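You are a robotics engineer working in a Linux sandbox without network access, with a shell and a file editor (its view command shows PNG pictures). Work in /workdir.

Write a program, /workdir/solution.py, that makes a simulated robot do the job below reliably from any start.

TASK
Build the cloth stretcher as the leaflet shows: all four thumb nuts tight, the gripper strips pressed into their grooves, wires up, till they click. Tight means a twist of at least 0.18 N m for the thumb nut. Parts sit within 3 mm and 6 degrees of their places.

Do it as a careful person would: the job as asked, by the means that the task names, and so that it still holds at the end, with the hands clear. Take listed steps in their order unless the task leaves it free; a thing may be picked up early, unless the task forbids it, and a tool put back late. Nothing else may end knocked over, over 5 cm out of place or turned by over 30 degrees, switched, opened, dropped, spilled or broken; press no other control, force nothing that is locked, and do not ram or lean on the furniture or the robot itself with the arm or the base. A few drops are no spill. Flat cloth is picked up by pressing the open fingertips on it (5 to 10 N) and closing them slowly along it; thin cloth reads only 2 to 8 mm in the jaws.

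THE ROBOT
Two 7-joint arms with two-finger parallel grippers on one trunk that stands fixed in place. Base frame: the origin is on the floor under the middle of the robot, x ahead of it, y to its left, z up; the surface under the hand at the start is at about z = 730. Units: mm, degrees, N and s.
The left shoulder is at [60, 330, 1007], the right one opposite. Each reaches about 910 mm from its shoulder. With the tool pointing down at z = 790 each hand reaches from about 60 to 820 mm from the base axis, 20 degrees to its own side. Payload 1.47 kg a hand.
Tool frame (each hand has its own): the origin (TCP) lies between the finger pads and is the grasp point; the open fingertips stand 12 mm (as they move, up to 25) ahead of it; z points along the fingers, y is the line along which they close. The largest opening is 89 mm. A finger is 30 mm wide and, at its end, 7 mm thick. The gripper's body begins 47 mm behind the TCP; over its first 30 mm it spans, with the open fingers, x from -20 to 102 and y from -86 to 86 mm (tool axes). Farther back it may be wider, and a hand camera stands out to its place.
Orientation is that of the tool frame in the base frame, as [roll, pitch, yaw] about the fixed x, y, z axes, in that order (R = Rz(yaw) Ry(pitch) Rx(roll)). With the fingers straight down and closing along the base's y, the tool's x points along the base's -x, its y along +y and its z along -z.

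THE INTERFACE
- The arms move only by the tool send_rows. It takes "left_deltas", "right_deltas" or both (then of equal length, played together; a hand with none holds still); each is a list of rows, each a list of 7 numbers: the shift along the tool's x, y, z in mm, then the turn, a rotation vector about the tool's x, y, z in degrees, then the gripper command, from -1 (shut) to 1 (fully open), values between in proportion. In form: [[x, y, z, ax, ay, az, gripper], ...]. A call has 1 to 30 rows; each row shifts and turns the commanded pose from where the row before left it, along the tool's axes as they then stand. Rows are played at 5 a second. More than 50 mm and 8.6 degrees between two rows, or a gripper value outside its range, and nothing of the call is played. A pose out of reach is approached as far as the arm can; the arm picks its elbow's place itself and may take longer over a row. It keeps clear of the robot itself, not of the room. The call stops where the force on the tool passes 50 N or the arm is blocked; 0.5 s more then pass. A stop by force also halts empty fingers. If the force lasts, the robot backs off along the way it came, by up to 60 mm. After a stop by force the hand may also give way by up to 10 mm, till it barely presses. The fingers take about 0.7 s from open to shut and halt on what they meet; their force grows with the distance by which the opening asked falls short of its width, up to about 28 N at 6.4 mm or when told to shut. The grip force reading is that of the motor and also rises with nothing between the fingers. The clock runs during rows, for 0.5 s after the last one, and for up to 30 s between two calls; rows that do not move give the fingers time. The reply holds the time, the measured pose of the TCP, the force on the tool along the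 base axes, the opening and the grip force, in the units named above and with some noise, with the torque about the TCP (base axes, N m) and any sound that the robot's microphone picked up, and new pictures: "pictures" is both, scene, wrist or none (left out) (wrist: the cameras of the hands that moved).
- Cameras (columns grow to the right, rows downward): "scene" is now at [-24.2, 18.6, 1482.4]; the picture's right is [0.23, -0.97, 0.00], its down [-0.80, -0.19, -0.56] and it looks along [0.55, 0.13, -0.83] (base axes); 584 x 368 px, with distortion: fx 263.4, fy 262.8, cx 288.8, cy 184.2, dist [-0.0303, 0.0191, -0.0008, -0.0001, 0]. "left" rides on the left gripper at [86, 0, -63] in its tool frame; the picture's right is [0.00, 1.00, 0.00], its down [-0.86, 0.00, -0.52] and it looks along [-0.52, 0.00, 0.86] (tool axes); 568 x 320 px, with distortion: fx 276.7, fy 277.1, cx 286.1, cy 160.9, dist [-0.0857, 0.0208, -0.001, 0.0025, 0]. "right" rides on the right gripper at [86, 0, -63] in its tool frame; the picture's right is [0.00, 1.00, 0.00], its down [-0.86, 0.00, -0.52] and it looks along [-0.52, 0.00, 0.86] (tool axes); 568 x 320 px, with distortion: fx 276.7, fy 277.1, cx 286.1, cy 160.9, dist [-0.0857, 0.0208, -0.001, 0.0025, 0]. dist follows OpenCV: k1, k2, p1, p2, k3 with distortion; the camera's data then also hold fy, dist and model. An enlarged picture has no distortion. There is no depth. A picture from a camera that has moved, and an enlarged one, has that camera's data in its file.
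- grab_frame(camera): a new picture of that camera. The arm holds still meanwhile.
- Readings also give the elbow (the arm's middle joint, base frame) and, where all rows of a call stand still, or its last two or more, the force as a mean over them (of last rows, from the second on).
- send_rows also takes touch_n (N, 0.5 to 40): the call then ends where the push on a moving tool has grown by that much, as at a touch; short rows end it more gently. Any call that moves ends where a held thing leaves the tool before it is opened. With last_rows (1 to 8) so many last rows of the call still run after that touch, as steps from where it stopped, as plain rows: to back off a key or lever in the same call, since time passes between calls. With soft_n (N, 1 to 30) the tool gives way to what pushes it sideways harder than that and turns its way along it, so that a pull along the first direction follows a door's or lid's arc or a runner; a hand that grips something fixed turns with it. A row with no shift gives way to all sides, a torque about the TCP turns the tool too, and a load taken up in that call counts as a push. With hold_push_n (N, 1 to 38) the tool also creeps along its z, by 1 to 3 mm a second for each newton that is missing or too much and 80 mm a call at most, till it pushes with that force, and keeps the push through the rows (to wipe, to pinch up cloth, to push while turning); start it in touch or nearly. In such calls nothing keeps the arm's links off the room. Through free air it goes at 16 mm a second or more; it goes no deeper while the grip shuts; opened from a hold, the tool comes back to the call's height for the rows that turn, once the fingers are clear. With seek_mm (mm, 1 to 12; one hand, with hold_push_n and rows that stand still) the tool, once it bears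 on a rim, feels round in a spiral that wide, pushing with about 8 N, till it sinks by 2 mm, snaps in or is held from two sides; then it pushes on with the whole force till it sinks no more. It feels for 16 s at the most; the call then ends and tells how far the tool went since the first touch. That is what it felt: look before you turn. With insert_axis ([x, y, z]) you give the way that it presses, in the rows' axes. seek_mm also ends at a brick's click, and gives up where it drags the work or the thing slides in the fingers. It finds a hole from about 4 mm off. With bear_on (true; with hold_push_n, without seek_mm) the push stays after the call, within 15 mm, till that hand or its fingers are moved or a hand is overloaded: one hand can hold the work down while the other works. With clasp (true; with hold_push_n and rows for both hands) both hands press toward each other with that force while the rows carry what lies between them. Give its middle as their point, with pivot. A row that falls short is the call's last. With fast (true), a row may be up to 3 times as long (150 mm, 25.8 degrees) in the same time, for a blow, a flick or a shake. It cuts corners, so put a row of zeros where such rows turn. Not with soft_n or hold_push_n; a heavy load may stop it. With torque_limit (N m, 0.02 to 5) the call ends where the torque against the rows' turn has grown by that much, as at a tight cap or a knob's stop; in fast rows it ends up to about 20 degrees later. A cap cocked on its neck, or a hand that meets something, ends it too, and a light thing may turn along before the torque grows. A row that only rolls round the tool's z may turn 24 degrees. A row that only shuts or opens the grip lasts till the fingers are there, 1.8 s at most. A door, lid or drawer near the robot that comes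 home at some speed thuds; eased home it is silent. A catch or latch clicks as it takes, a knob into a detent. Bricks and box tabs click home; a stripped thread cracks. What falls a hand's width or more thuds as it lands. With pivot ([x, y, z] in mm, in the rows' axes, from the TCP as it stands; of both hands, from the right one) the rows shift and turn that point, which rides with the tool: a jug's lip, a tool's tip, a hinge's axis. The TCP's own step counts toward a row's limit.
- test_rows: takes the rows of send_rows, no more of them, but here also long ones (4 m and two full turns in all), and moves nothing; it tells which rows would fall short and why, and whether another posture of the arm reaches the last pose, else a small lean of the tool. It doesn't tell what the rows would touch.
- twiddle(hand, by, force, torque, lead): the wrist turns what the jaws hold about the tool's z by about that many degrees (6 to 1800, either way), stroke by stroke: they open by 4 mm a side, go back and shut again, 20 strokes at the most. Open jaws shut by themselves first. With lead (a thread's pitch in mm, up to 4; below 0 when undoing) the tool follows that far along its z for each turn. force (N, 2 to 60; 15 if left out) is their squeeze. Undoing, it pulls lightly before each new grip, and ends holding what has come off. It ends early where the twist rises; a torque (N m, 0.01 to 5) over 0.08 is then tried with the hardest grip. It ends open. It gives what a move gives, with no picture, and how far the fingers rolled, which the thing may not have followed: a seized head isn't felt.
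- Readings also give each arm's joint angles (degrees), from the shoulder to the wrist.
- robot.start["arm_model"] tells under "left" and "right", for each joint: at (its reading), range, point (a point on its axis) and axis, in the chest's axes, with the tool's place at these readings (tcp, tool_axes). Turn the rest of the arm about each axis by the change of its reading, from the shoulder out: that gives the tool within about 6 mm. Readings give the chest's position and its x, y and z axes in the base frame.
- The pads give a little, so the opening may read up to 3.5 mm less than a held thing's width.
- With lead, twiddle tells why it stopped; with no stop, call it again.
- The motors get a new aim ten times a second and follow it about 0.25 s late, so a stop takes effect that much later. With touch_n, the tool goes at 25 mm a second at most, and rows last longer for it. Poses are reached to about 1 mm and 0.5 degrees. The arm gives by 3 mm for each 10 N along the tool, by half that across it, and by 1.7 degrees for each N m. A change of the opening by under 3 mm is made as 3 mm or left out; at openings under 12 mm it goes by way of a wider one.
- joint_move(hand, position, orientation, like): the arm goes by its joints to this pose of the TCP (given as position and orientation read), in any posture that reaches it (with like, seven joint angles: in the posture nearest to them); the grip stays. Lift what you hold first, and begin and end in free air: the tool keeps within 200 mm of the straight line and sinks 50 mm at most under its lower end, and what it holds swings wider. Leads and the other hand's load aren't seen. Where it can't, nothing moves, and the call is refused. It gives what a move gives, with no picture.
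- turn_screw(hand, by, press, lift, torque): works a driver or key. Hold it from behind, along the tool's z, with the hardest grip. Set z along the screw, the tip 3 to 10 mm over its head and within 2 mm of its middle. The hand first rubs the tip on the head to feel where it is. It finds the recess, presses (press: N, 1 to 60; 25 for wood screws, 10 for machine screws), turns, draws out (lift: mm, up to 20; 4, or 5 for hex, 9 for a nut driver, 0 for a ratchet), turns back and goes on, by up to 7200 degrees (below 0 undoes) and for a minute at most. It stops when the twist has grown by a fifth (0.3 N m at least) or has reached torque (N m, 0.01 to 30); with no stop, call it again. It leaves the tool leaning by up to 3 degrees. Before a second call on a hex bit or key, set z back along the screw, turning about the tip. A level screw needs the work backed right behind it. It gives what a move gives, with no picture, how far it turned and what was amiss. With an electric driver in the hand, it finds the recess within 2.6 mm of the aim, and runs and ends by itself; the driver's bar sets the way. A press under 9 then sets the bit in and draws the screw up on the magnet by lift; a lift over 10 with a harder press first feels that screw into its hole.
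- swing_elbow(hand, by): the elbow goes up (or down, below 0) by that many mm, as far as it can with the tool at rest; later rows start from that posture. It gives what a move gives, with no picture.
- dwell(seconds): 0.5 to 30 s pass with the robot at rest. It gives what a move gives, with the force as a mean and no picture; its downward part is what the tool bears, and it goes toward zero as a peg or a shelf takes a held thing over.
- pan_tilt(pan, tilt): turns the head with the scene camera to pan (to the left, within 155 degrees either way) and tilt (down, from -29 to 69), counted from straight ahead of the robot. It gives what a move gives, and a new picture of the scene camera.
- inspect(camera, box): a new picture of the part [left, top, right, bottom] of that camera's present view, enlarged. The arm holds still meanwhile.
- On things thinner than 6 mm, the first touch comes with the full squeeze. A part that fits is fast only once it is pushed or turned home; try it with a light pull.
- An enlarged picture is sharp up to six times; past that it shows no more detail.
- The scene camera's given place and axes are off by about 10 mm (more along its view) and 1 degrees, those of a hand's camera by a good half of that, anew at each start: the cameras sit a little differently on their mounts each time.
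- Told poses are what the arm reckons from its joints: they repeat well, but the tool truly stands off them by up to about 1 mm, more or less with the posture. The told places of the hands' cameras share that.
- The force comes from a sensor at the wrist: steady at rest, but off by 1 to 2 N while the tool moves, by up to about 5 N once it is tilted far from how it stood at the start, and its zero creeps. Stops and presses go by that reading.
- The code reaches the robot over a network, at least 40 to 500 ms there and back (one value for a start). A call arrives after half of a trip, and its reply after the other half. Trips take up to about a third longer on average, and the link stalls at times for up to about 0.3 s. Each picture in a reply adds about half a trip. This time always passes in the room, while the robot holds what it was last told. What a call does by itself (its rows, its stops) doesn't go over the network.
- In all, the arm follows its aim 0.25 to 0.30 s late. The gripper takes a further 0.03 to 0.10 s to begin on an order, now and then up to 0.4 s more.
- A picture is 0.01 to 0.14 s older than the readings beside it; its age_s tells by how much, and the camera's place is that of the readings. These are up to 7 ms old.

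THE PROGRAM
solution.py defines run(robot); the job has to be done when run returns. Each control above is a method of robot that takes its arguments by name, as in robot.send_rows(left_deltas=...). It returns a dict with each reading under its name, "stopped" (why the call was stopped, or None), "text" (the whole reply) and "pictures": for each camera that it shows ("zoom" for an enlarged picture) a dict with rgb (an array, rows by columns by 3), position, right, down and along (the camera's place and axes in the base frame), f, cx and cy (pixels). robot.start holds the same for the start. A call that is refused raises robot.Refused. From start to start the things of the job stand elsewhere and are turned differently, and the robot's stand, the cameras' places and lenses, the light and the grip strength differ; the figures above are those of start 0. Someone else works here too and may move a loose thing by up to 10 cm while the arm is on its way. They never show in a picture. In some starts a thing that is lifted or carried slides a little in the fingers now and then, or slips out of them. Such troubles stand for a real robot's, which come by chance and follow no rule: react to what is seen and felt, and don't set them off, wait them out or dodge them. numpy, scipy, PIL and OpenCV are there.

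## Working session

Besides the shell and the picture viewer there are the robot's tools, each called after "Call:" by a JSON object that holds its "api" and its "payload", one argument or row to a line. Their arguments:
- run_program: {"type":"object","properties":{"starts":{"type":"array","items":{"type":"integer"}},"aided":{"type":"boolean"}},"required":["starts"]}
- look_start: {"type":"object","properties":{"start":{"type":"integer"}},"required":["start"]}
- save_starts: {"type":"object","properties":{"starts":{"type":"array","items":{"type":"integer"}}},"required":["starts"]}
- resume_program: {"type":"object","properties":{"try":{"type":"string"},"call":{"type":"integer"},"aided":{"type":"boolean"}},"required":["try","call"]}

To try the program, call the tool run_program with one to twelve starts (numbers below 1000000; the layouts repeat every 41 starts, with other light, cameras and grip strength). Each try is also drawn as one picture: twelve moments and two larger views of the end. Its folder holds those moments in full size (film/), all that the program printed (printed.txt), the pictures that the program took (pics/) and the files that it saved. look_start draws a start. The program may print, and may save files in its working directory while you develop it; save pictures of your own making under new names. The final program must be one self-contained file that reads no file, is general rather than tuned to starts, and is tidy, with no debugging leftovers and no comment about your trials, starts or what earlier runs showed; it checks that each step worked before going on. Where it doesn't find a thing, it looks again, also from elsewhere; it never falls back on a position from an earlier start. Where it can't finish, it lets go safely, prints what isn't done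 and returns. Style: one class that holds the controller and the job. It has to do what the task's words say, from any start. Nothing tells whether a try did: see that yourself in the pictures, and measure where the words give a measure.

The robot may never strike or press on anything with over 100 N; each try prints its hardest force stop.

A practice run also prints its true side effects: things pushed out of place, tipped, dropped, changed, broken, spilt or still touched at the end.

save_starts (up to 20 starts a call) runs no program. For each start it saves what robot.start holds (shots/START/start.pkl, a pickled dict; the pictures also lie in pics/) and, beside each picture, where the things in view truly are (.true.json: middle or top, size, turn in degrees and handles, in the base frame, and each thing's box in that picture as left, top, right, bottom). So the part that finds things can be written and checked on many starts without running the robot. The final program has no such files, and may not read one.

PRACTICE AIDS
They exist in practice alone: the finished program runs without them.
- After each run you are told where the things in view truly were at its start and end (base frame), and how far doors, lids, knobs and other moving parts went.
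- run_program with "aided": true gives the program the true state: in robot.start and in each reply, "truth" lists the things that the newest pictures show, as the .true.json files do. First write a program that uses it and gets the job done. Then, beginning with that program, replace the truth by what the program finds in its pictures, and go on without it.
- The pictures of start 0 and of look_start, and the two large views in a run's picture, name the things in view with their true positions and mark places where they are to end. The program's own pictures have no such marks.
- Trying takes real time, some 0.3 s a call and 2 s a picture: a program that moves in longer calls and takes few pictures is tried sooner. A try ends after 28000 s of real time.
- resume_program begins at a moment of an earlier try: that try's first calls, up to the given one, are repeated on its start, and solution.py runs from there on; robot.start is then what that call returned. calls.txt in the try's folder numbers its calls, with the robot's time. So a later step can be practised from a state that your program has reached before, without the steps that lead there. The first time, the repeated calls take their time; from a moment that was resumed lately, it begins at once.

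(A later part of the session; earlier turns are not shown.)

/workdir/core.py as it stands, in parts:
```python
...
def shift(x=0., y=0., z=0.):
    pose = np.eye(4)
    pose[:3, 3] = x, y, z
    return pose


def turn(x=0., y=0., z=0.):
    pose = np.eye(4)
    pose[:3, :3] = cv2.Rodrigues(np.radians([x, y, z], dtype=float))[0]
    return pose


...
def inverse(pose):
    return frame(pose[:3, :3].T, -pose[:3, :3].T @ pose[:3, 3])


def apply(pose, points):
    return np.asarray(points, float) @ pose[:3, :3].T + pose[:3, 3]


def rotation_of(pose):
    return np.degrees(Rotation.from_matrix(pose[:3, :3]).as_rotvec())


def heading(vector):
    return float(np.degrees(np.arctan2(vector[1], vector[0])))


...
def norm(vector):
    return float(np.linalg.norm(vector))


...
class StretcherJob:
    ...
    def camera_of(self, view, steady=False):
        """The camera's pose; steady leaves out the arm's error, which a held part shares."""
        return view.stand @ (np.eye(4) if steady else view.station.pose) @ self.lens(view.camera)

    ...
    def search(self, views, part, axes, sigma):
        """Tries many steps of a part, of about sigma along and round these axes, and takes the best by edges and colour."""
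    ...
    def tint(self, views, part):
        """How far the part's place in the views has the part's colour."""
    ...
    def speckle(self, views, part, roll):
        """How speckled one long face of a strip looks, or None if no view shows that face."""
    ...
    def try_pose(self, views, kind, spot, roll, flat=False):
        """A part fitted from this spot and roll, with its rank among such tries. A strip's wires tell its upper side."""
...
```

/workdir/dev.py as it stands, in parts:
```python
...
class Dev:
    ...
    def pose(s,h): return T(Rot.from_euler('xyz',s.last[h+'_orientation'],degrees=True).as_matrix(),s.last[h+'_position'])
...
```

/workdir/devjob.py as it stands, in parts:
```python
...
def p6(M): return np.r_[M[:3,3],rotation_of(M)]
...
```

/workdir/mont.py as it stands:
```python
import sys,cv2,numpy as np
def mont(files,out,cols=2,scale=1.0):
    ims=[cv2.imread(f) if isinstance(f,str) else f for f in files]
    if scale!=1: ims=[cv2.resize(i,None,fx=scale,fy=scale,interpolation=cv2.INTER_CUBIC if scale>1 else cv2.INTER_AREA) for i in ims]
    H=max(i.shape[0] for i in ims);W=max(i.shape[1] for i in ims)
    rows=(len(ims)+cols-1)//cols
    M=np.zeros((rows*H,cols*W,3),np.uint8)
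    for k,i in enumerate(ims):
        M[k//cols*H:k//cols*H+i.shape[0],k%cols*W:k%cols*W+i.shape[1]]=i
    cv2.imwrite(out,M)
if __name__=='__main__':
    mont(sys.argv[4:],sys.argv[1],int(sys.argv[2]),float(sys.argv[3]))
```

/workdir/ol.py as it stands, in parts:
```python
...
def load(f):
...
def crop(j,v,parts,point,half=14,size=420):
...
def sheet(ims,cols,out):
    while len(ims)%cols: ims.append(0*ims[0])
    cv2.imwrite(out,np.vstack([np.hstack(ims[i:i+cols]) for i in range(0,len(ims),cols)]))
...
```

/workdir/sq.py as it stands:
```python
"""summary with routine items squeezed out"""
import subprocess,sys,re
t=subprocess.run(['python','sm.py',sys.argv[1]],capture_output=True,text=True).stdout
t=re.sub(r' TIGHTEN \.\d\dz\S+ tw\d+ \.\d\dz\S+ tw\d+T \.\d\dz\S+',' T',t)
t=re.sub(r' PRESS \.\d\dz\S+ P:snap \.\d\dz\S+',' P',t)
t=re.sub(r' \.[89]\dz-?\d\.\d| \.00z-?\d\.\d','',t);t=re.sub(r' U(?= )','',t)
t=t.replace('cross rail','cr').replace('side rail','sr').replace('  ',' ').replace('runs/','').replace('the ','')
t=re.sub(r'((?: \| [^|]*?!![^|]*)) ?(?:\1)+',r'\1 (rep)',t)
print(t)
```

View /tmp/a.png

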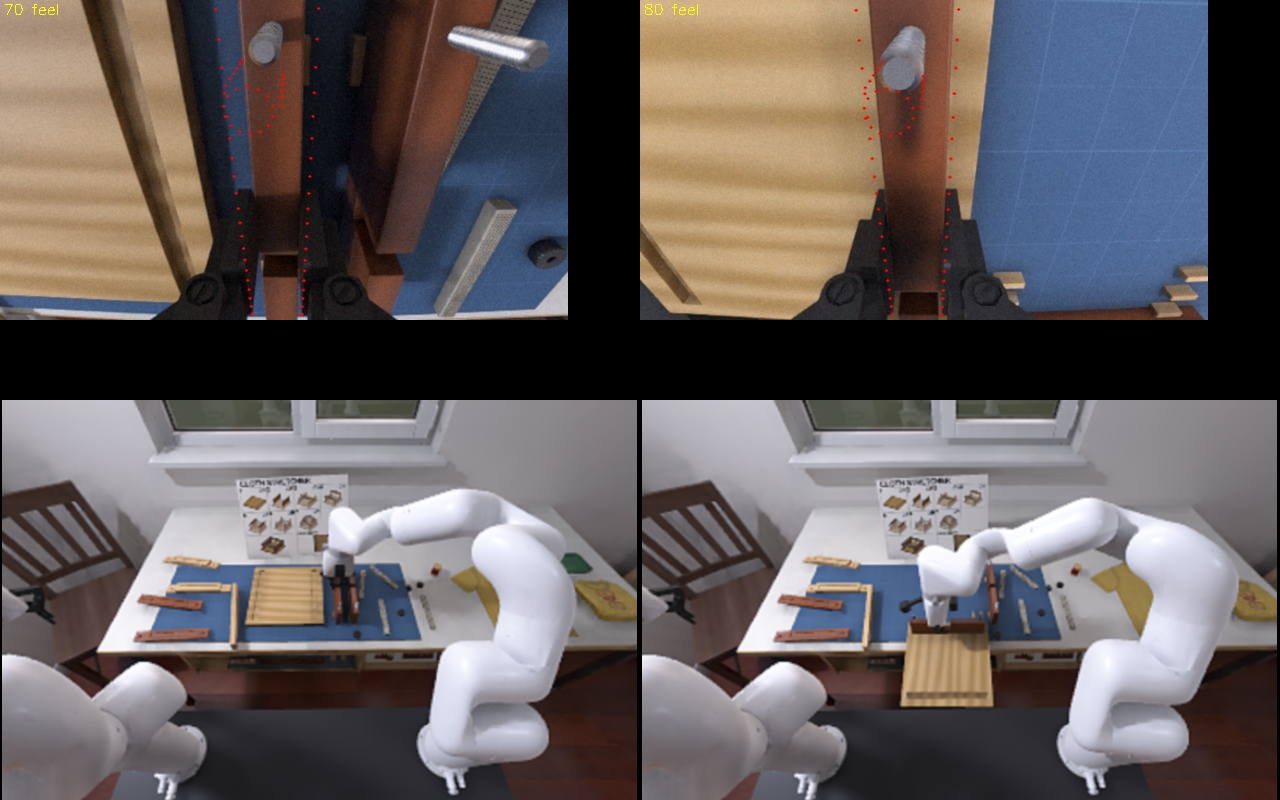

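```bash
cd /workdir; cat > t35.py <<'E'
from ol import *
ims=[]
for f in ('0070','0080'):
    j,V=load(f'runs/035_start28/st/{f}_feel.pkl');p=j.held['right'];b=p.pose;R=[]
    for dz in range(0,36,4):
        p.pose=shift(z=dz)@b
        l=j.search(V,p,np.eye(3),(4,.2,3,.2,4,.2));r=j.fit(V,[p],[(p,(1,.3,1,.3,1,.3))],(1.5,1,.7))[0]
        print(f,dz,'%.2f %.2f'%(l,r.share),r.count,'%.2f'%j.tint(V,p),(p.pose-b)[:3,3],rotation_of(p.pose@inverse(b)))
E
python3 t35.py; grep -h ' feel ' runs/02[78]_*/log.txt runs/03[45]_*/log.txt | sed 's/[][{}]/ /g' | awk '{split($4,a,"=");x=$7;z=$9;r=$11; if (z*z+x*x>2||r*r>2||a[2]<.66) print a[2],$5,x,z,r}' | tr '\n' ';'
```

```text
0070 0 1.06 0.60 74 0.94 [-6.79 -0.04  5.45] [-0.04 -2.24 -0.1 ]
0070 4 0.93 0.58 76 0.92 [-3.98 -0.01  8.06] [-0.05 -1.16  0.02]
0070 8 1.08 0.39 82 0.94 [-1.87 -0.   13.4 ] [-0.03 -5.03 -0.06]
0070 12 1.01 0.60 86 0.94 [-3.67  0.04 16.58] [-0.   -3.31  0.04]
0070 16 1.03 0.67 87 0.93 [-4.31  0.08 17.09] [ 0.06 -3.34  0.01]
0070 20 1.16 0.82 96 0.94 [ 2.54 -0.1  27.95] [ 0.04  0.85 -0.07]
0070 24 1.22 0.80 88 0.95 [ 1.43 -0.04 28.62] [-0.14  0.3  -0.14]
0070 28 1.23 0.84 88 0.95 [ 1.   -0.05 28.71] [-0.08 -0.11 -0.28]
0070 32 1.22 0.84 104 0.95 [ 0.66 -0.04 31.28] [-0.    2.41 -0.19]
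0080 0 1.45 0.70 78 0.88 [-3.15 -0.02  4.06] [-0.11 -0.79 -0.01]
0080 4 1.39 0.87 71 0.88 [-0.76  0.04  8.33] [ 0.06 -1.12 -0.04]
0080 8 1.51 0.95 79 0.88 [ 0.34 -0.01  9.85] [ 0.07 -0.49 -0.02]
0080 12 1.43 0.97 80 0.87 [-0.52  0.04 10.15] [ 0.03 -0.81  0.01]
0080 16 1.36 0.96 79 0.88 [ 0.   -0.04 10.02] [ 0.06 -0.57  0.06]
0080 20 1.22 0.82 87 0.89 [ 3.21  0.07 14.24] [0.02 1.65 0.  ]
0080 24 1.06 0.74 101 0.91 [ 2.26  0.05 16.  ] [ 0.03  2.76 -0.03]
0080 28 0.92 0.72 111 0.89 [ 5.48  0.04 20.44] [-0.    4.51 -0.02]
0080 32 0.73 0.74 138 0.90 [ 2.62  0.08 26.2 ] [ 0.03  9.9  -0.1 ]
0.93 count=58 -1.57 0.42 -0.36;0.61 count=61 0. 0.05 0.;0.85 count=46 -1.41 0.51 -0.45;0.56 count=87 -0.11 -0.09 0.01;0.63 count=88 -0.82 -0.55 -0.1;0.71 count=95 -1.54 -0.13 0.47;0.56 count=72 -0. 0.02 -0.01;0.46 count=97 0.16 0.14 -0.01;0.50 count=88 0.13 0.12 -0.01;0.51 count=88 -0.01 0. 0.;0.55 count=89 -0.05 -0.07 0.;0.53 count=94 0.07 0.07 -0.;0.54 count=52 0.11 0.18 0.05;0.51 count=53 0. 0.01 0.;0.38 count=36 -0. -0.01 -0.;0.27 count=36 0. 0. 0.;0.80 count=67 -3.21 1.55 -2.35;0.60 count=42 0.01 -0.02 0.01;0.65 count=57 -0.08 -0.05 0.02;0.77 count=56 -1.45 0.34 0.8;0.56 count=88 0.38 0.69 -0.56;0.54 count=88 0.1 0.12 -0.;0.77 count=108 -2.1 -0.24 -0.72;0.91 count=109 -1.49 0.22 -0.9;0.86 count=86 -1.86 -0.09 0.53;0.75 count=91 -7.38 -0.54 -5.82;0.90 count=103 1.33 0.81 0.49;0.53 count=100 -0.06 -0.07 0.;0.50 count=100 -0.14 -0.18 0.01;0.52 count=103 0.03 0.04 0.;0.62 count=103 0.09 0.11 -0.;0.54 count=99 0.15 0.2 -0.01;0.81 count=94 -1.4 -0.25 0.4;0.95 count=54 -2.04 2.04 -1.48;0.81 count=50 -1.44 -0. 0.54;0.60 count=95 -0.22 0.01 0.03;0.64 count=56 0.08 -0.01 -0.03;0.86 count=96 -1.72 -0.28 -0.07;0.89 count=91 -1.45 -0.36 0.42;0.75 count=55 -1.59 0.88 -0.63;0.97 count=43 -1.85 4.71 -1.01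;0.56 count=90 -0.1 -0.09 0.01;0.60 count=72 -0.01 -0.03 0.01;0.90 count=42 -3.28 4.58 -2.1;0.84 count=36 -1.15 3.38 -2.73;0.65 count=82 0.02 2.37 -1.49;0.59 count=48 0.01 -0. -0.;0.62 count=62 0.07 0.01 -0.01;0.88 count=51 -0.84 1.82 -1.31;0.52 count=98 0.09 0.09 -0.01;0.52 count=97 0.07 0.04 -0.;0.93 count=42 -1.82 -0.16 0.39;0.58 count=36 -0. -0.04 0.;0.93 count=30 -1.47 0.18 0.06;0.58 count=80 -0.03 -0.02 0.01;0.81 count=61 -2.16 0.27 -0.09;0.51 count=69 0.06 0.09 0.02;0.64 count=71 0.06 0.06 -0.01;0.84 count=88 -0.08 4.49 3.59;0.60 count=92 -0. 0.02 0.;0.64 count=95 -0.13 -0.1 0.;0.45 count=28 -0. 0. -0.;0.85 count=98 0.43 2.53 5.23;0.55 count=31 -0. -0. -0.;0.77 count=44 -1.97 3.31 -4.56;0.50 count=44 0.04 0.06 0.01;0.57 count=43 -0.65 0.14 -0.68;0.60 count=71 -0.01 0.03 0.01;0.81 count=83 0.92 1.27 -0.2;0.86 count=95 1.5 1.17 0.54;0.64 count=70 0.79 0.17 -1.8;0.56 count=57 0.16 0.03 -0.02;0.92 count=62 0.47 4.45 0.08;0.65 count=52 0.62 0.64 -0.21;0.93 count=60 -1.54 0.27 -0.65;0.63 count=44 -0.06 -0.11 -0.03;0.63 count=90 0.04 0.02 -0.01;0.60 count=48 -0.64 -0.13 0.06;0.60 count=87 -0.09 -0.08 -0.;0.64 count=91 -0.05 -0.07 0.01;0.71 count=60 -1.85 5.57 -2.63;0.50 count=48 0.03 0.05 0.01;0.49 count=48 -0.11 -0.17 -0.05;0.74 count=80 -1.64 -0.57 0.41;0.86 count=69 -1.61 0.26 -0.33;0.78 count=51 -0.77 2.15 -2.42;0.59 count=49 -0.36 -0.09 0.03;0.88 count=69 -2.13 2.54 -1.38;0.60 count=44 0.19 0.04 -0.;0.95 count=42 -1.39 0.4 -0.68;0.82 count=54 -0.49 3.47 -3.09;0.58 count=67 -0.11 0.03 0.04;
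```

```bash
cd /workdir; python3 sq.py 035 | cut -c1-1100; grep -nE 'thud' runs/035_start24/log.txt | head -3 | cut -c1-150
```

```text
035_start20 ASIDE brace PD ASIDE strip PD | cheek: 5 p-0 | cheek: 1 | brace: 16 p16 f1 SLIDE [-80. -20.] | cr: 1 | cr: <257 heard: thud | stopped in row 10 (left hand): held thing > !!cr slipped out of fingers!! | cr: 0 | sr: 0 | sr: 0 | nut: ASIDE nut PD <378 stopped in row 3 (right hand): held thing left tool;> !!nut slipped out of fingers!! | nut: ASIDE nut PD 10 p5 .76z5.2 T | nut: !!fingers did not close well on nut!! | nut: 6 .76z5.6 T | nut: 5 T | nut: ASIDE nut PD 11 p11 f6 T | strip: 7 p3 P | strip: 1 P | strip: 1 PRESS P:snap | strip: 4 p1 P SLIDE [75.38 15.67] END cpu 144.05 real 1364.64
035_start21 ASIDE brace PD | cheek: 7 p6 (ol went since first touch: [-4.4, -1.2, -0.6]) f-2 | cheek: 12 p9 p10 f5 p9 12 p10 p0 | brace: 16 p16 (ool went since first touch: [-7.2, 0.0, -0.6]) f-0 | cr: 0 | cr: 0 | sr: 0 | sr: 0 | nut: ASIDE nut PD 7 T | nut: !!nut is no longer where it was!! | nut: 11 p11 f6 T | nut: 11 p6 T | nut: ASIDE nut PD 11 p11 f6 T | strip: 4 p3 P | strip: 4 p1 P | strip: 3 P | strip: 6 p5 f4 p5 f2 PRESS P:snap END cpu 134.57 real 1379.85
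035_start22 ASIDE brace PD | cheek: 0 | cheek: 9 p4 p4 13 p4 p4 9 p8 11 p7 p-0 | brace: 1 | cr: -0 | cr: -1 | sr: 0 | sr: -0 | nut: 11 p12 (ol went since first touch: [-1.1, -2.4, -6.6]) f5 T | nut: !!nut is no longer where it was!! | nut: 12 p12 f7 T | nut: 11 p9 T | nut: ASIDE nut PD 6 T | strip: 2 P | strip: 5 p5 f1 P | strip: 3 P | strip: 5 p5 f1 P END cpu 133.11 real 1370.49
035_start23 ASIDE brace PD | cheek: 6 p0 | cheek: 1 | brace: 39 p1 | cr: 0 | cr: 0 | sr: 0 | sr: -0 | nut: 12 p12 f7 T | nut: 10 p6 .75z6.2 T | nut: 11 p11 f6 T | nut: ASIDE nut PD !!nut is no longer where it was!! | nut: 6 T | strip: 2 P | strip: 6 p5 (ool went since first touch: [-11.4, 4.9, 0.0]) f5 6 p5 f2 P | strip: 3 PRESS P:snap | strip: 5 p5 f3 p1 P END cpu 127.26 real 1403.13
035_start24 SWEEP (nut) ASIDE brace PD ASIDE nut PD | cheek: 10 p-0 | cheek: 6 p6 0 | brace: 55 p1 | cr: -1 | cr: 1 | sr: 1 | sr: 10 p0 | nut: 6 T | nut: 11 p11 (ol went since first touch: [-3.4, -7.7, -4.8]) f6 T | nut: 12 p12 f7 T | nut: 12 p13 f7 .72z6.5 T | strip: ASIDE strip ROLL <598 heard: thud> <599 heard: thud, thud> !!fingers did not close well on strip!! | strip: 5 p6 (ool went since first touch: [-2.7, 0.8, -4.0]) f2 PRESS .74z3.9 !!strip does not sit in its place!! P | strip: 5 p5 f2 P | strip: 6 p6 (ool went since first touch: [-0.3, 0.4, -1.1]) f3 .71z2.5 PRESS .72z-2.2 !!strip does not sit in its place!! SWEEP (strip) ASIDE strip PD | strip: 2 P | strip: !!no strip lies where one was seen!! SWEEP (strip) | strip: SWEEP (strip) !!no loose strip is in sight!! SWEEP (strip) (rep) | strip: SWEEP (strip) !!no strip lies where one was seen!! END cpu 3585.26 real 7298.31
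035_start25 ASIDE brace PD | cheek: 7 p6 (ool went since first touch: [-3.8, 0.2, -0.5]) f-1 | cheek: <129 stopped in row 4 (right hand): held thing left tool;> !!cheek slipped out of fingers!! | cheek: 13 p9 p9 f4 p-0 | brace: 42 p19 p18 f1 | cr: 0 | cr: 1 | sr: 0 | sr: -0 | nut: ASIDE nut PD <393 stopped in row 8 (left hand): held thing left tool; > !!nut slipped out of fingers!! | nut: 10 p11 f5 .77z6.1 T | nut: <466 stopped in row 6 (right hand): held thing left tool;> !!nut slipped out of fingers!! | nut: !!fingers did not close well on nut!! | nut: 6 T | nut: ASIDE nut PD 6 T | nut: 11 p11 f6 T | strip: 1 P | strip: 5 p5 f1 P | strip: 6 p3 p4 f1 PRESS P:snap | strip: 5 p5 f1 P END cpu 152.30 real 1484.93
035_start26 ASIDE brace PD | cheek: 1 | cheek: 0 | brace: 21 p20 p21 (ol went since first touch: [-7.8, -1.7, -1.1]) f0 | cr: -0 | cr: 1 | sr: 21 p12 p11 f6 p11 f5 p0 | sr: 21 p11 p-0 | nut: 6 T | nut: 11 p7 T | nut: 10 p6 T | nut: ASIDE nut PD 6 T | strip: 1 P | strip: 4 p2 P | strip: 2 P | strip: ASIDE strip DRAG strip !!there is no way to take strip to its place!! (rep) END cpu 166.06 real 1472.11
035_start27 ASIDE brace PD | cheek: 5 p-0 | cheek: 1 | brace: 16 p1 | cr: 0 | cr: <240 stopped in row 6 (left hand): held thing left tool; > !!cr slipped out of fingers!! | cr: 1 | sr: 7 p7 f0 | sr: 0 | nut: <387 heard: thud | stopped in row 10 (left hand): held thing > !!nut slipped out of fingers!! SWEEP (strip) | nut: 10 p10 (ool went since first touch: [0.5, -0.5, -1.1]) f5 T | nut: !!nut is no longer where it was!! | nut: 7 T | nut: 6 T | nut: 6 T | strip: 5 p2 P | strip: 3 P | strip: 2 P | strip: !!no strip lies where one was seen!! SWEEP (strip) | strip: 3 P END cpu 384.35 real 1735.39
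035_start28 | cheek: !!right hand does not reach its goal!! PD <81 stops so far: 1, hardest at 50 N | stopped in row 2 (rig> <83 stops so far: 1, hardest at 50 N> <84 stops so far: 1, hardest at 50 N> <85 heard: thud, thud | stops so far: 1, hardest at 50 N> <86 stops so far: 1, hardest at 50 N> <87 stops so far: 1, hardest at 50 N> <88 stops so far: 1, hardest at 50 N> <89 stops so far: 1, hardest at 50 N> !!base does not show where it was!! <98 stops so far: 1, hardest at 50 N> <99 stops so far: 1, hardest at 50 N> !!base does not show where it was!! <108 stops so far: 1, hardest at 50 N> <109 stops so far: 1, hardest at 50 N> !!base does not show where it was!! <118 stops so far: 1, hardest at 50 N> <119 stops so far: 1, hardest at 50 N> !!base does not show where it was!! <128 stops so far: 1, hardest at 50 N> <129 stops so far: 1, hardest at 50 N> !!base does not show where it was!! <138 stops so far: 1, hardest at 50 N> <139 stops so far: 1, hardest at 50 N> !!base does not show where it was!! <148 stops so far: 1, hardest at 50 N> <149 stops so far: 1, hardest at 50 N> !!base 
035_start29 ASIDE brace PD | cheek: 1 | cheek: 0 | brace: <140 heard: thud | stopped in row 6 (left hand): held thing l> !!brace slipped out of fingers!! SWEEP (cr) | brace: <181 stopped in row 5 (left hand): held thing left tool; > !!brace slipped out of fingers!! SWEEP (brace) | brace: ASIDE brace ROLL DRAG brace ASIDE brace ROLL PD 1 | cr: 0 | cr: ASIDE cr PD 0 | sr: 7 p5 6 p0 | sr: 0 | nut: 6 T | nut: ASIDE nut PD 11 p6 T | nut: ASIDE nut PD 11 p6 T | nut: ASIDE nut PD 7 T | strip: 6 p5 f1 P | strip: 3 P | strip: 2 P | strip: 1 P END cpu 185.90 real 1436.43

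267:598 t1443  > send_rows {} heard: thud
268:599 t1444  > send_rows {} heard: thud, thud
```

```bash
cd /workdir; grep -vE 'seated|room cpu|way_down' runs/035_start24/log.txt | awk '($1>=44 && $1<=66) || ($1>=575 && $1<=600)' | cut -c1-330; ls runs/035_start24/ov | grep -E '^05[89].*(id|seize)' | tr '\n' ' '; python3 mont.py /tmp/a.png 2 1 $(ls runs/035_start24/ov/05[89]*_{id,seize}_*.jpg)
```

```text
49 t72 identify {kind=strip pose=[ 303.05 -294.84  737.49   68.71   70.17   70.17] tint=1.00} {share=0.91 count=222} tilt 90.00
49 t72 UNWIND left (2.70 68.00 87.10 95.60 -54.30 66.50 -100.50)
56 t92 identify {kind=nut pose=[ 718.99  390.6   749.22  -57.64 -101.37   83.48] tint=0.53} {share=0.52 count=188} tilt 101.07
61 t113 identify {kind=nut pose=[ 614.52 -502.35  745.46  -39.2  -104.25  100.15] tint=0.56} {share=0.51 count=166} tilt 91.76
61 t113 SWEEP (nut)
575 t1316 sight {share=0.92 count=183} part [-0.07 0.41 0.13 0.35 0.2 0. ] base [ 0.02 -0.19 -0.01] ends [[ 0.1 -0.41 3.77] [ 0.1 -0.41 3.87]] tilt 0.00 0.00 sh 0.84 0.91 0.72 0.88 0.94 0.95 0.00 0.90 0.00 0.00 0.00 0.91
575 t1316 confirm {share=0.92 count=183} [[ 0.1 -0.41 3.77] [ 0.1 -0.41 3.87]]
578 t1390  > twiddle {'hand': 'right', 'by': 1200, 'force': 15, 'torque': 0.3, 'lead': 1.0} fingers rolled: 1052.0 | strokes: 8 | stopped: the twist at the wrist rose to the torque asked for
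583 t1393 sight {share=0.68 count=189} part [-0.5 0.72 0.45 1.24 0.44 -0.02] base [-0.16 -0.07 -0.07] ends [[ 0.54 -0.68 1.23] [ 0.54 -0.69 1.46]] tilt 0.00 0.00 sh 0.69 0.86 0.59 0.81 0.75 0.83 0.50 0.84 0.00 0.00 0.00 0.68
583 t1393 confirm {share=0.68 count=189} [[ 0.54 -0.68 1.23] [ 0.54 -0.69 1.46]]
583 t1393 ADD strip cpu 151.87 real 1144.66
588 t1408 identify {kind=strip pose=[ 313.44 -294.57  741.8   -56.91  -57.69   74.95] tint=1.00} {share=0.71 count=214} tilt 74.14
588 t1408 ASIDE strip
588 t1408 ROLL
588 t1408 take strip right {tool=[ 20.   -25.84   6.5  -90.     0.     0.  ] cost=1.00} 27.00 1.75 [0. 0. 0.]
589 t1428 UNWIND left (-161.30 55.80 130.20 132.30 -39.30 90.80 39.30)
594 t1437 seize {share=0.59 count=76} 1.00
598 t1443  > send_rows {} heard: thud
599 t1444  > send_rows {} heard: thud, thud
599 t1444 closed to 0.00
599 t1444 TROUBLE the fingers did not close well on the strip
0588_id_0.jpg 0588_id_1.jpg 0599_seize_0.jpg 
```

View /tmp/a.png

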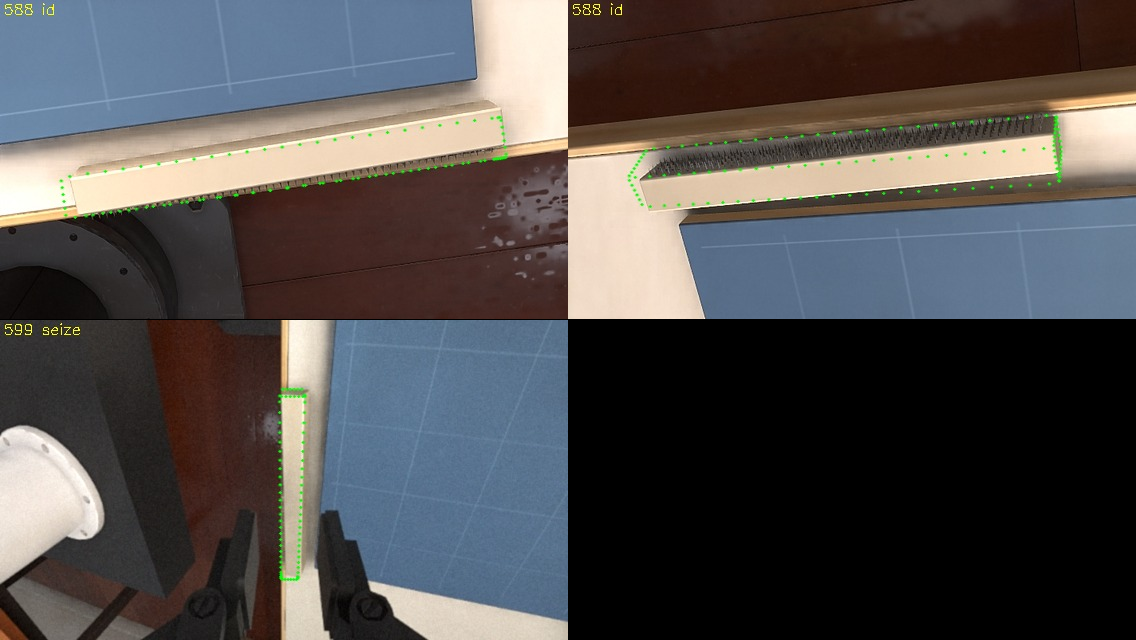

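```bash
cd /workdir; cat > t36.py <<'E'
from ol import *
j,V=load('runs/035_start24/st/0588_id.pkl')
for v in V: v.station.pose=np.eye(4)
r=j.rough;print(p6(r.pose),j.table)
spot=shift(*apply(r.pose,r.shape.middle))@turn(z=heading(r.pose[:3,0]))
ims=[]
for roll in (0,30,-30,90):
    p=j.try_pose(V,'strip',Spot(spot),roll)
    print(roll,apply(p.pose,p.shape.middle),p.pose[:3,2],'%.2f %.2f %.2f %.2f'%(p.fit.share,p.likeness,p.tint,p.rank),[j.speckle(V,p,f) for f in (0,90,180,270)])
p=j.try_pose(V,'strip',Spot(r.pose@shift(*r.shape.middle),aloft=True),0);print(apply(p.pose,p.shape.middle),p.pose[:3,2],'%.2f %.2f %.2f %.2f'%(p.fit.share,p.likeness,p.tint,p.rank))
for q in (r,p):
  print(j.fit(V,[q],[],(1,))[0])
  for v in V: ims.append(crop(j,v,[q],apply(q.pose,(55,0,6)),22,280))
for v in V: print(p6(j.camera_of(v)))
sheet(ims,4,'/tmp/a.png')
E
python3 t36.py
```

```text
[ 303.05 -294.84  737.49   68.71   70.17   70.17] 729.6269692072875
0 [ 308.26 -295.43  738.37] [-0.12 -0.01 -0.99] 0.78 1.09 1.00 0.92 [None, 0.08150935173034668, 0.001637194654904306, None]
30 [ 308.3  -294.94  739.38] [-0.39 -0.04 -0.92] 0.80 1.16 1.00 0.99 [None, 0.08872555196285248, 0.0016331066144630313, None]
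-30 [ 314.9  -294.76  738.71] [ 0.4  -0.04 -0.91] 0.57 1.22 1.00 1.08 [None, None, 0.0018476499244570732, 0.004654062911868095]
90 [ 309.7  -294.98  738.73] [-1.   -0.02  0.03] 0.77 1.07 1.00 1.30 [0.10706357657909393, 0.0015568553935736418, None, None]
[ 308.04 -293.47  740.01] [-0.98 -0.02  0.22] 0.81 1.09 1.00 1.35
namespace(share=np.float64(0.7491594496098432), count=220, evidence=np.float64(76.8150789141655))
namespace(share=np.float64(0.8014254505754611), count=218, evidence=np.float64(87.5107482254505))
[ 375.74 -293.25 1008.59  110.4  -127.28  -13.38]
[ 215.38 -202.84  984.78  115.34   99.37    3.36]
```

View /tmp/a.png

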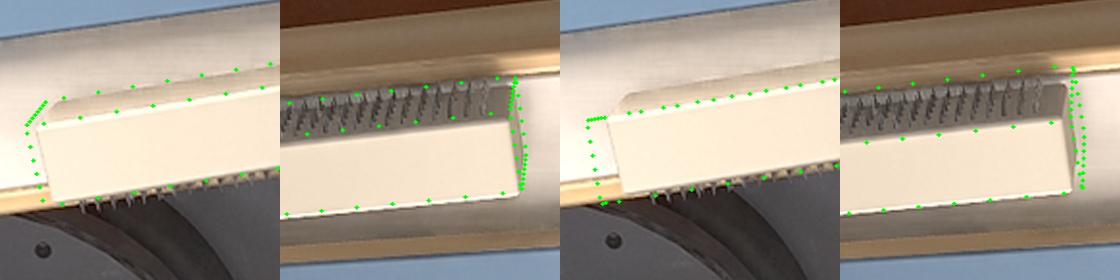

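```bash
cd /workdir; for s in 20 21 22 23 25 27; do grep -B4 -A14 -E 'TROUBLE the (nut is no|fingers did)' runs/035_start$s/log.txt | grep -E 'identify|seize|closed|TROUB' | cut -c1-130| head -5; echo; done; python3 mont.py /tmp/a.png 3 .66 $(ls runs/035_start2[012357]/ov/*_seize_0.jpg)
```

```text
458 t750 identify {kind=nut pose=[ 736.59 -322.47  737.1     0.      0.     -0.12] tint=0.90} {share=0.93 count=151} tilt 0.00
460 t753 seize {share=0.87 count=92} 0.99
465 t761 closed to 0.00
465 t761 TROUBLE the fingers did not close well on the nut
481 t776 identify {kind=nut pose=[ 661.63 -314.73  736.95   -0.     -0.     -0.33] tint=0.94} {share=0.95 count=151} tilt 0.00

436 t726 identify {kind=nut pose=[ 665.61 -369.99  738.63   -0.      0.      0.43] tint=0.92} {share=0.97 count=151} tilt 0.00
438 t728 seize {share=0.11 count=92} 0.00
438 t728 TROUBLE the nut is no longer where it was
457 t747 identify {kind=nut pose=[ 590.28 -345.82  738.83   -0.     -0.     -0.23] tint=0.89} {share=0.96 count=162} tilt 0.00
459 t751 seize {share=0.83 count=92} 0.96

417 t644 identify {kind=nut pose=[ 624.95 -386.79  738.34    0.     -0.      0.09] tint=0.92} {share=0.93 count=150} tilt 0.00
419 t647 seize {share=0.21 count=90} 0.00
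419 t647 TROUBLE the nut is no longer where it was
435 t664 identify {kind=nut pose=[ 556.19 -344.6   738.22   -0.      0.     -0.16] tint=0.93} {share=0.96 count=149} tilt 0.00
441 t677 seize {share=0.83 count=92} 0.98

474 t1056 identify {kind=nut pose=[479.61 -85.13 737.84   0.     0.     0.22] tint=0.92} {share=0.94 count=152} tilt 0.00
477 t1066 seize {share=0.13 count=91} 0.00
477 t1066 TROUBLE the nut is no longer where it was
493 t1086 identify {kind=nut pose=[ 486.31 -142.06  737.61   -0.      0.      0.51] tint=0.73} {share=0.89 count=155} tilt 0.00
495 t1090 seize {share=0.88 count=89} 0.97

489 t804 identify {kind=nut pose=[ 609.65 -381.32  738.46    0.      0.      0.26] tint=0.81} {share=0.98 count=152} tilt 0.00
491 t806 seize {share=0.87 count=89} 0.98
496 t814 closed to 0.00
496 t814 TROUBLE the fingers did not close well on the nut
512 t830 identify {kind=nut pose=[ 684.49 -350.26  738.72   -0.     -0.     -0.11] tint=0.90} {share=0.95 count=150} tilt 0.00

490 t934 identify {kind=nut pose=[ 380.44 -189.43  737.85   -0.      0.     -0.26] tint=0.97} {share=0.93 count=150} tilt 0.00
492 t937 seize {share=0.05 count=88} 0.00
492 t937 TROUBLE the nut is no longer where it was
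511 t959 identify {kind=strip pose=[319.25  55.13 735.39  10.12 -12.3  -80.22] tint=1.00} {share=0.95 count=222} tilt 14.65
515 t974 identify {kind=strip pose=[311.6   54.11 739.13   4.19  -0.82 -77.11] tint=0.99} {share=0.74 count=202} tilt 3.95
```

View /tmp/a.png

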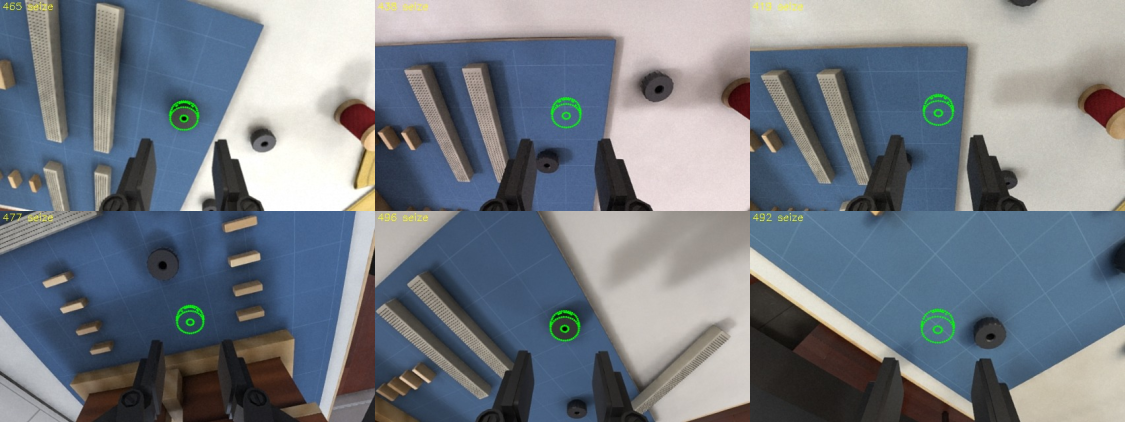

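```bash
cd /workdir; python3 - <<'E'
import numpy as np,glob
R=[]
for f in glob.glob('runs/02[78]_*/res.txt')+glob.glob('runs/03[45]_*/res.txt'):
    a=np.loadtxt(f,ndmin=2);a=a[a[:,1]==1];R+=[(f[5:16],*r) for r in a]
A=np.array([r[1:] for r in R]);F=np.linalg.norm(A[:,8:11],axis=1);E=np.linalg.norm(A[:,2:5],axis=1);T=np.linalg.norm(A[:,11:14],axis=1)
print(len(A),np.percentile(F,[50,90,99,99.9]),np.percentile(E,[50,90,99]),np.percentile(T,[50,90,99,99.9]))
for k in np.nonzero(F>4.5)[0][:40]: print(R[k][0],int(A[k,0]),A[k,2:5],A[k,8:11],T[k].round(2))
E
```

```text
7976 [0.45825757 1.18743421 2.60959767 6.54669616] [0.84985289 1.83050539 3.48936777] [0.06403124 0.15394804 0.3213627  0.49266367]
028_start13 82 [ 2.31 -3.31 10.64] [-2.3  0.9 13. ] 0.64
028_start13 83 [ 2.61 -3.91 10.54] [-2.6  0.3 14.2] 0.79
028_start13 99 [13.12  0.38  3.95] [  5.2  -1.3 -27.2] 1.48
035_start28 71 [-0.4   1.58  6.13] [-5.7 -2.2 10.1] 0.27
035_start28 72 [-0.3   1.48  6.13] [-4.5 -1.2  9.1] 0.16
035_start28 77 [3.9  1.18 5.83] [4.  1.1 5.1] 0.19
035_start28 79 [ 0.36 -0.26 -1.59] [6.  2.6 0.3] 0.66
035_start28 85 [13.22 -3.58 -9.49] [ -1.8   0.8 -26.9] 0.68
034_start42 594 [0.94 1.19 3.57] [ 0.  -0.8  6.1] 0.05
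034_start42 595 [0.44 0.99 3.47] [0.8 0.8 4.7] 0.05
034_start42 606 [ 0.02  0.82 -3.14] [  1.5   2.5 -15.1] 0.13
```

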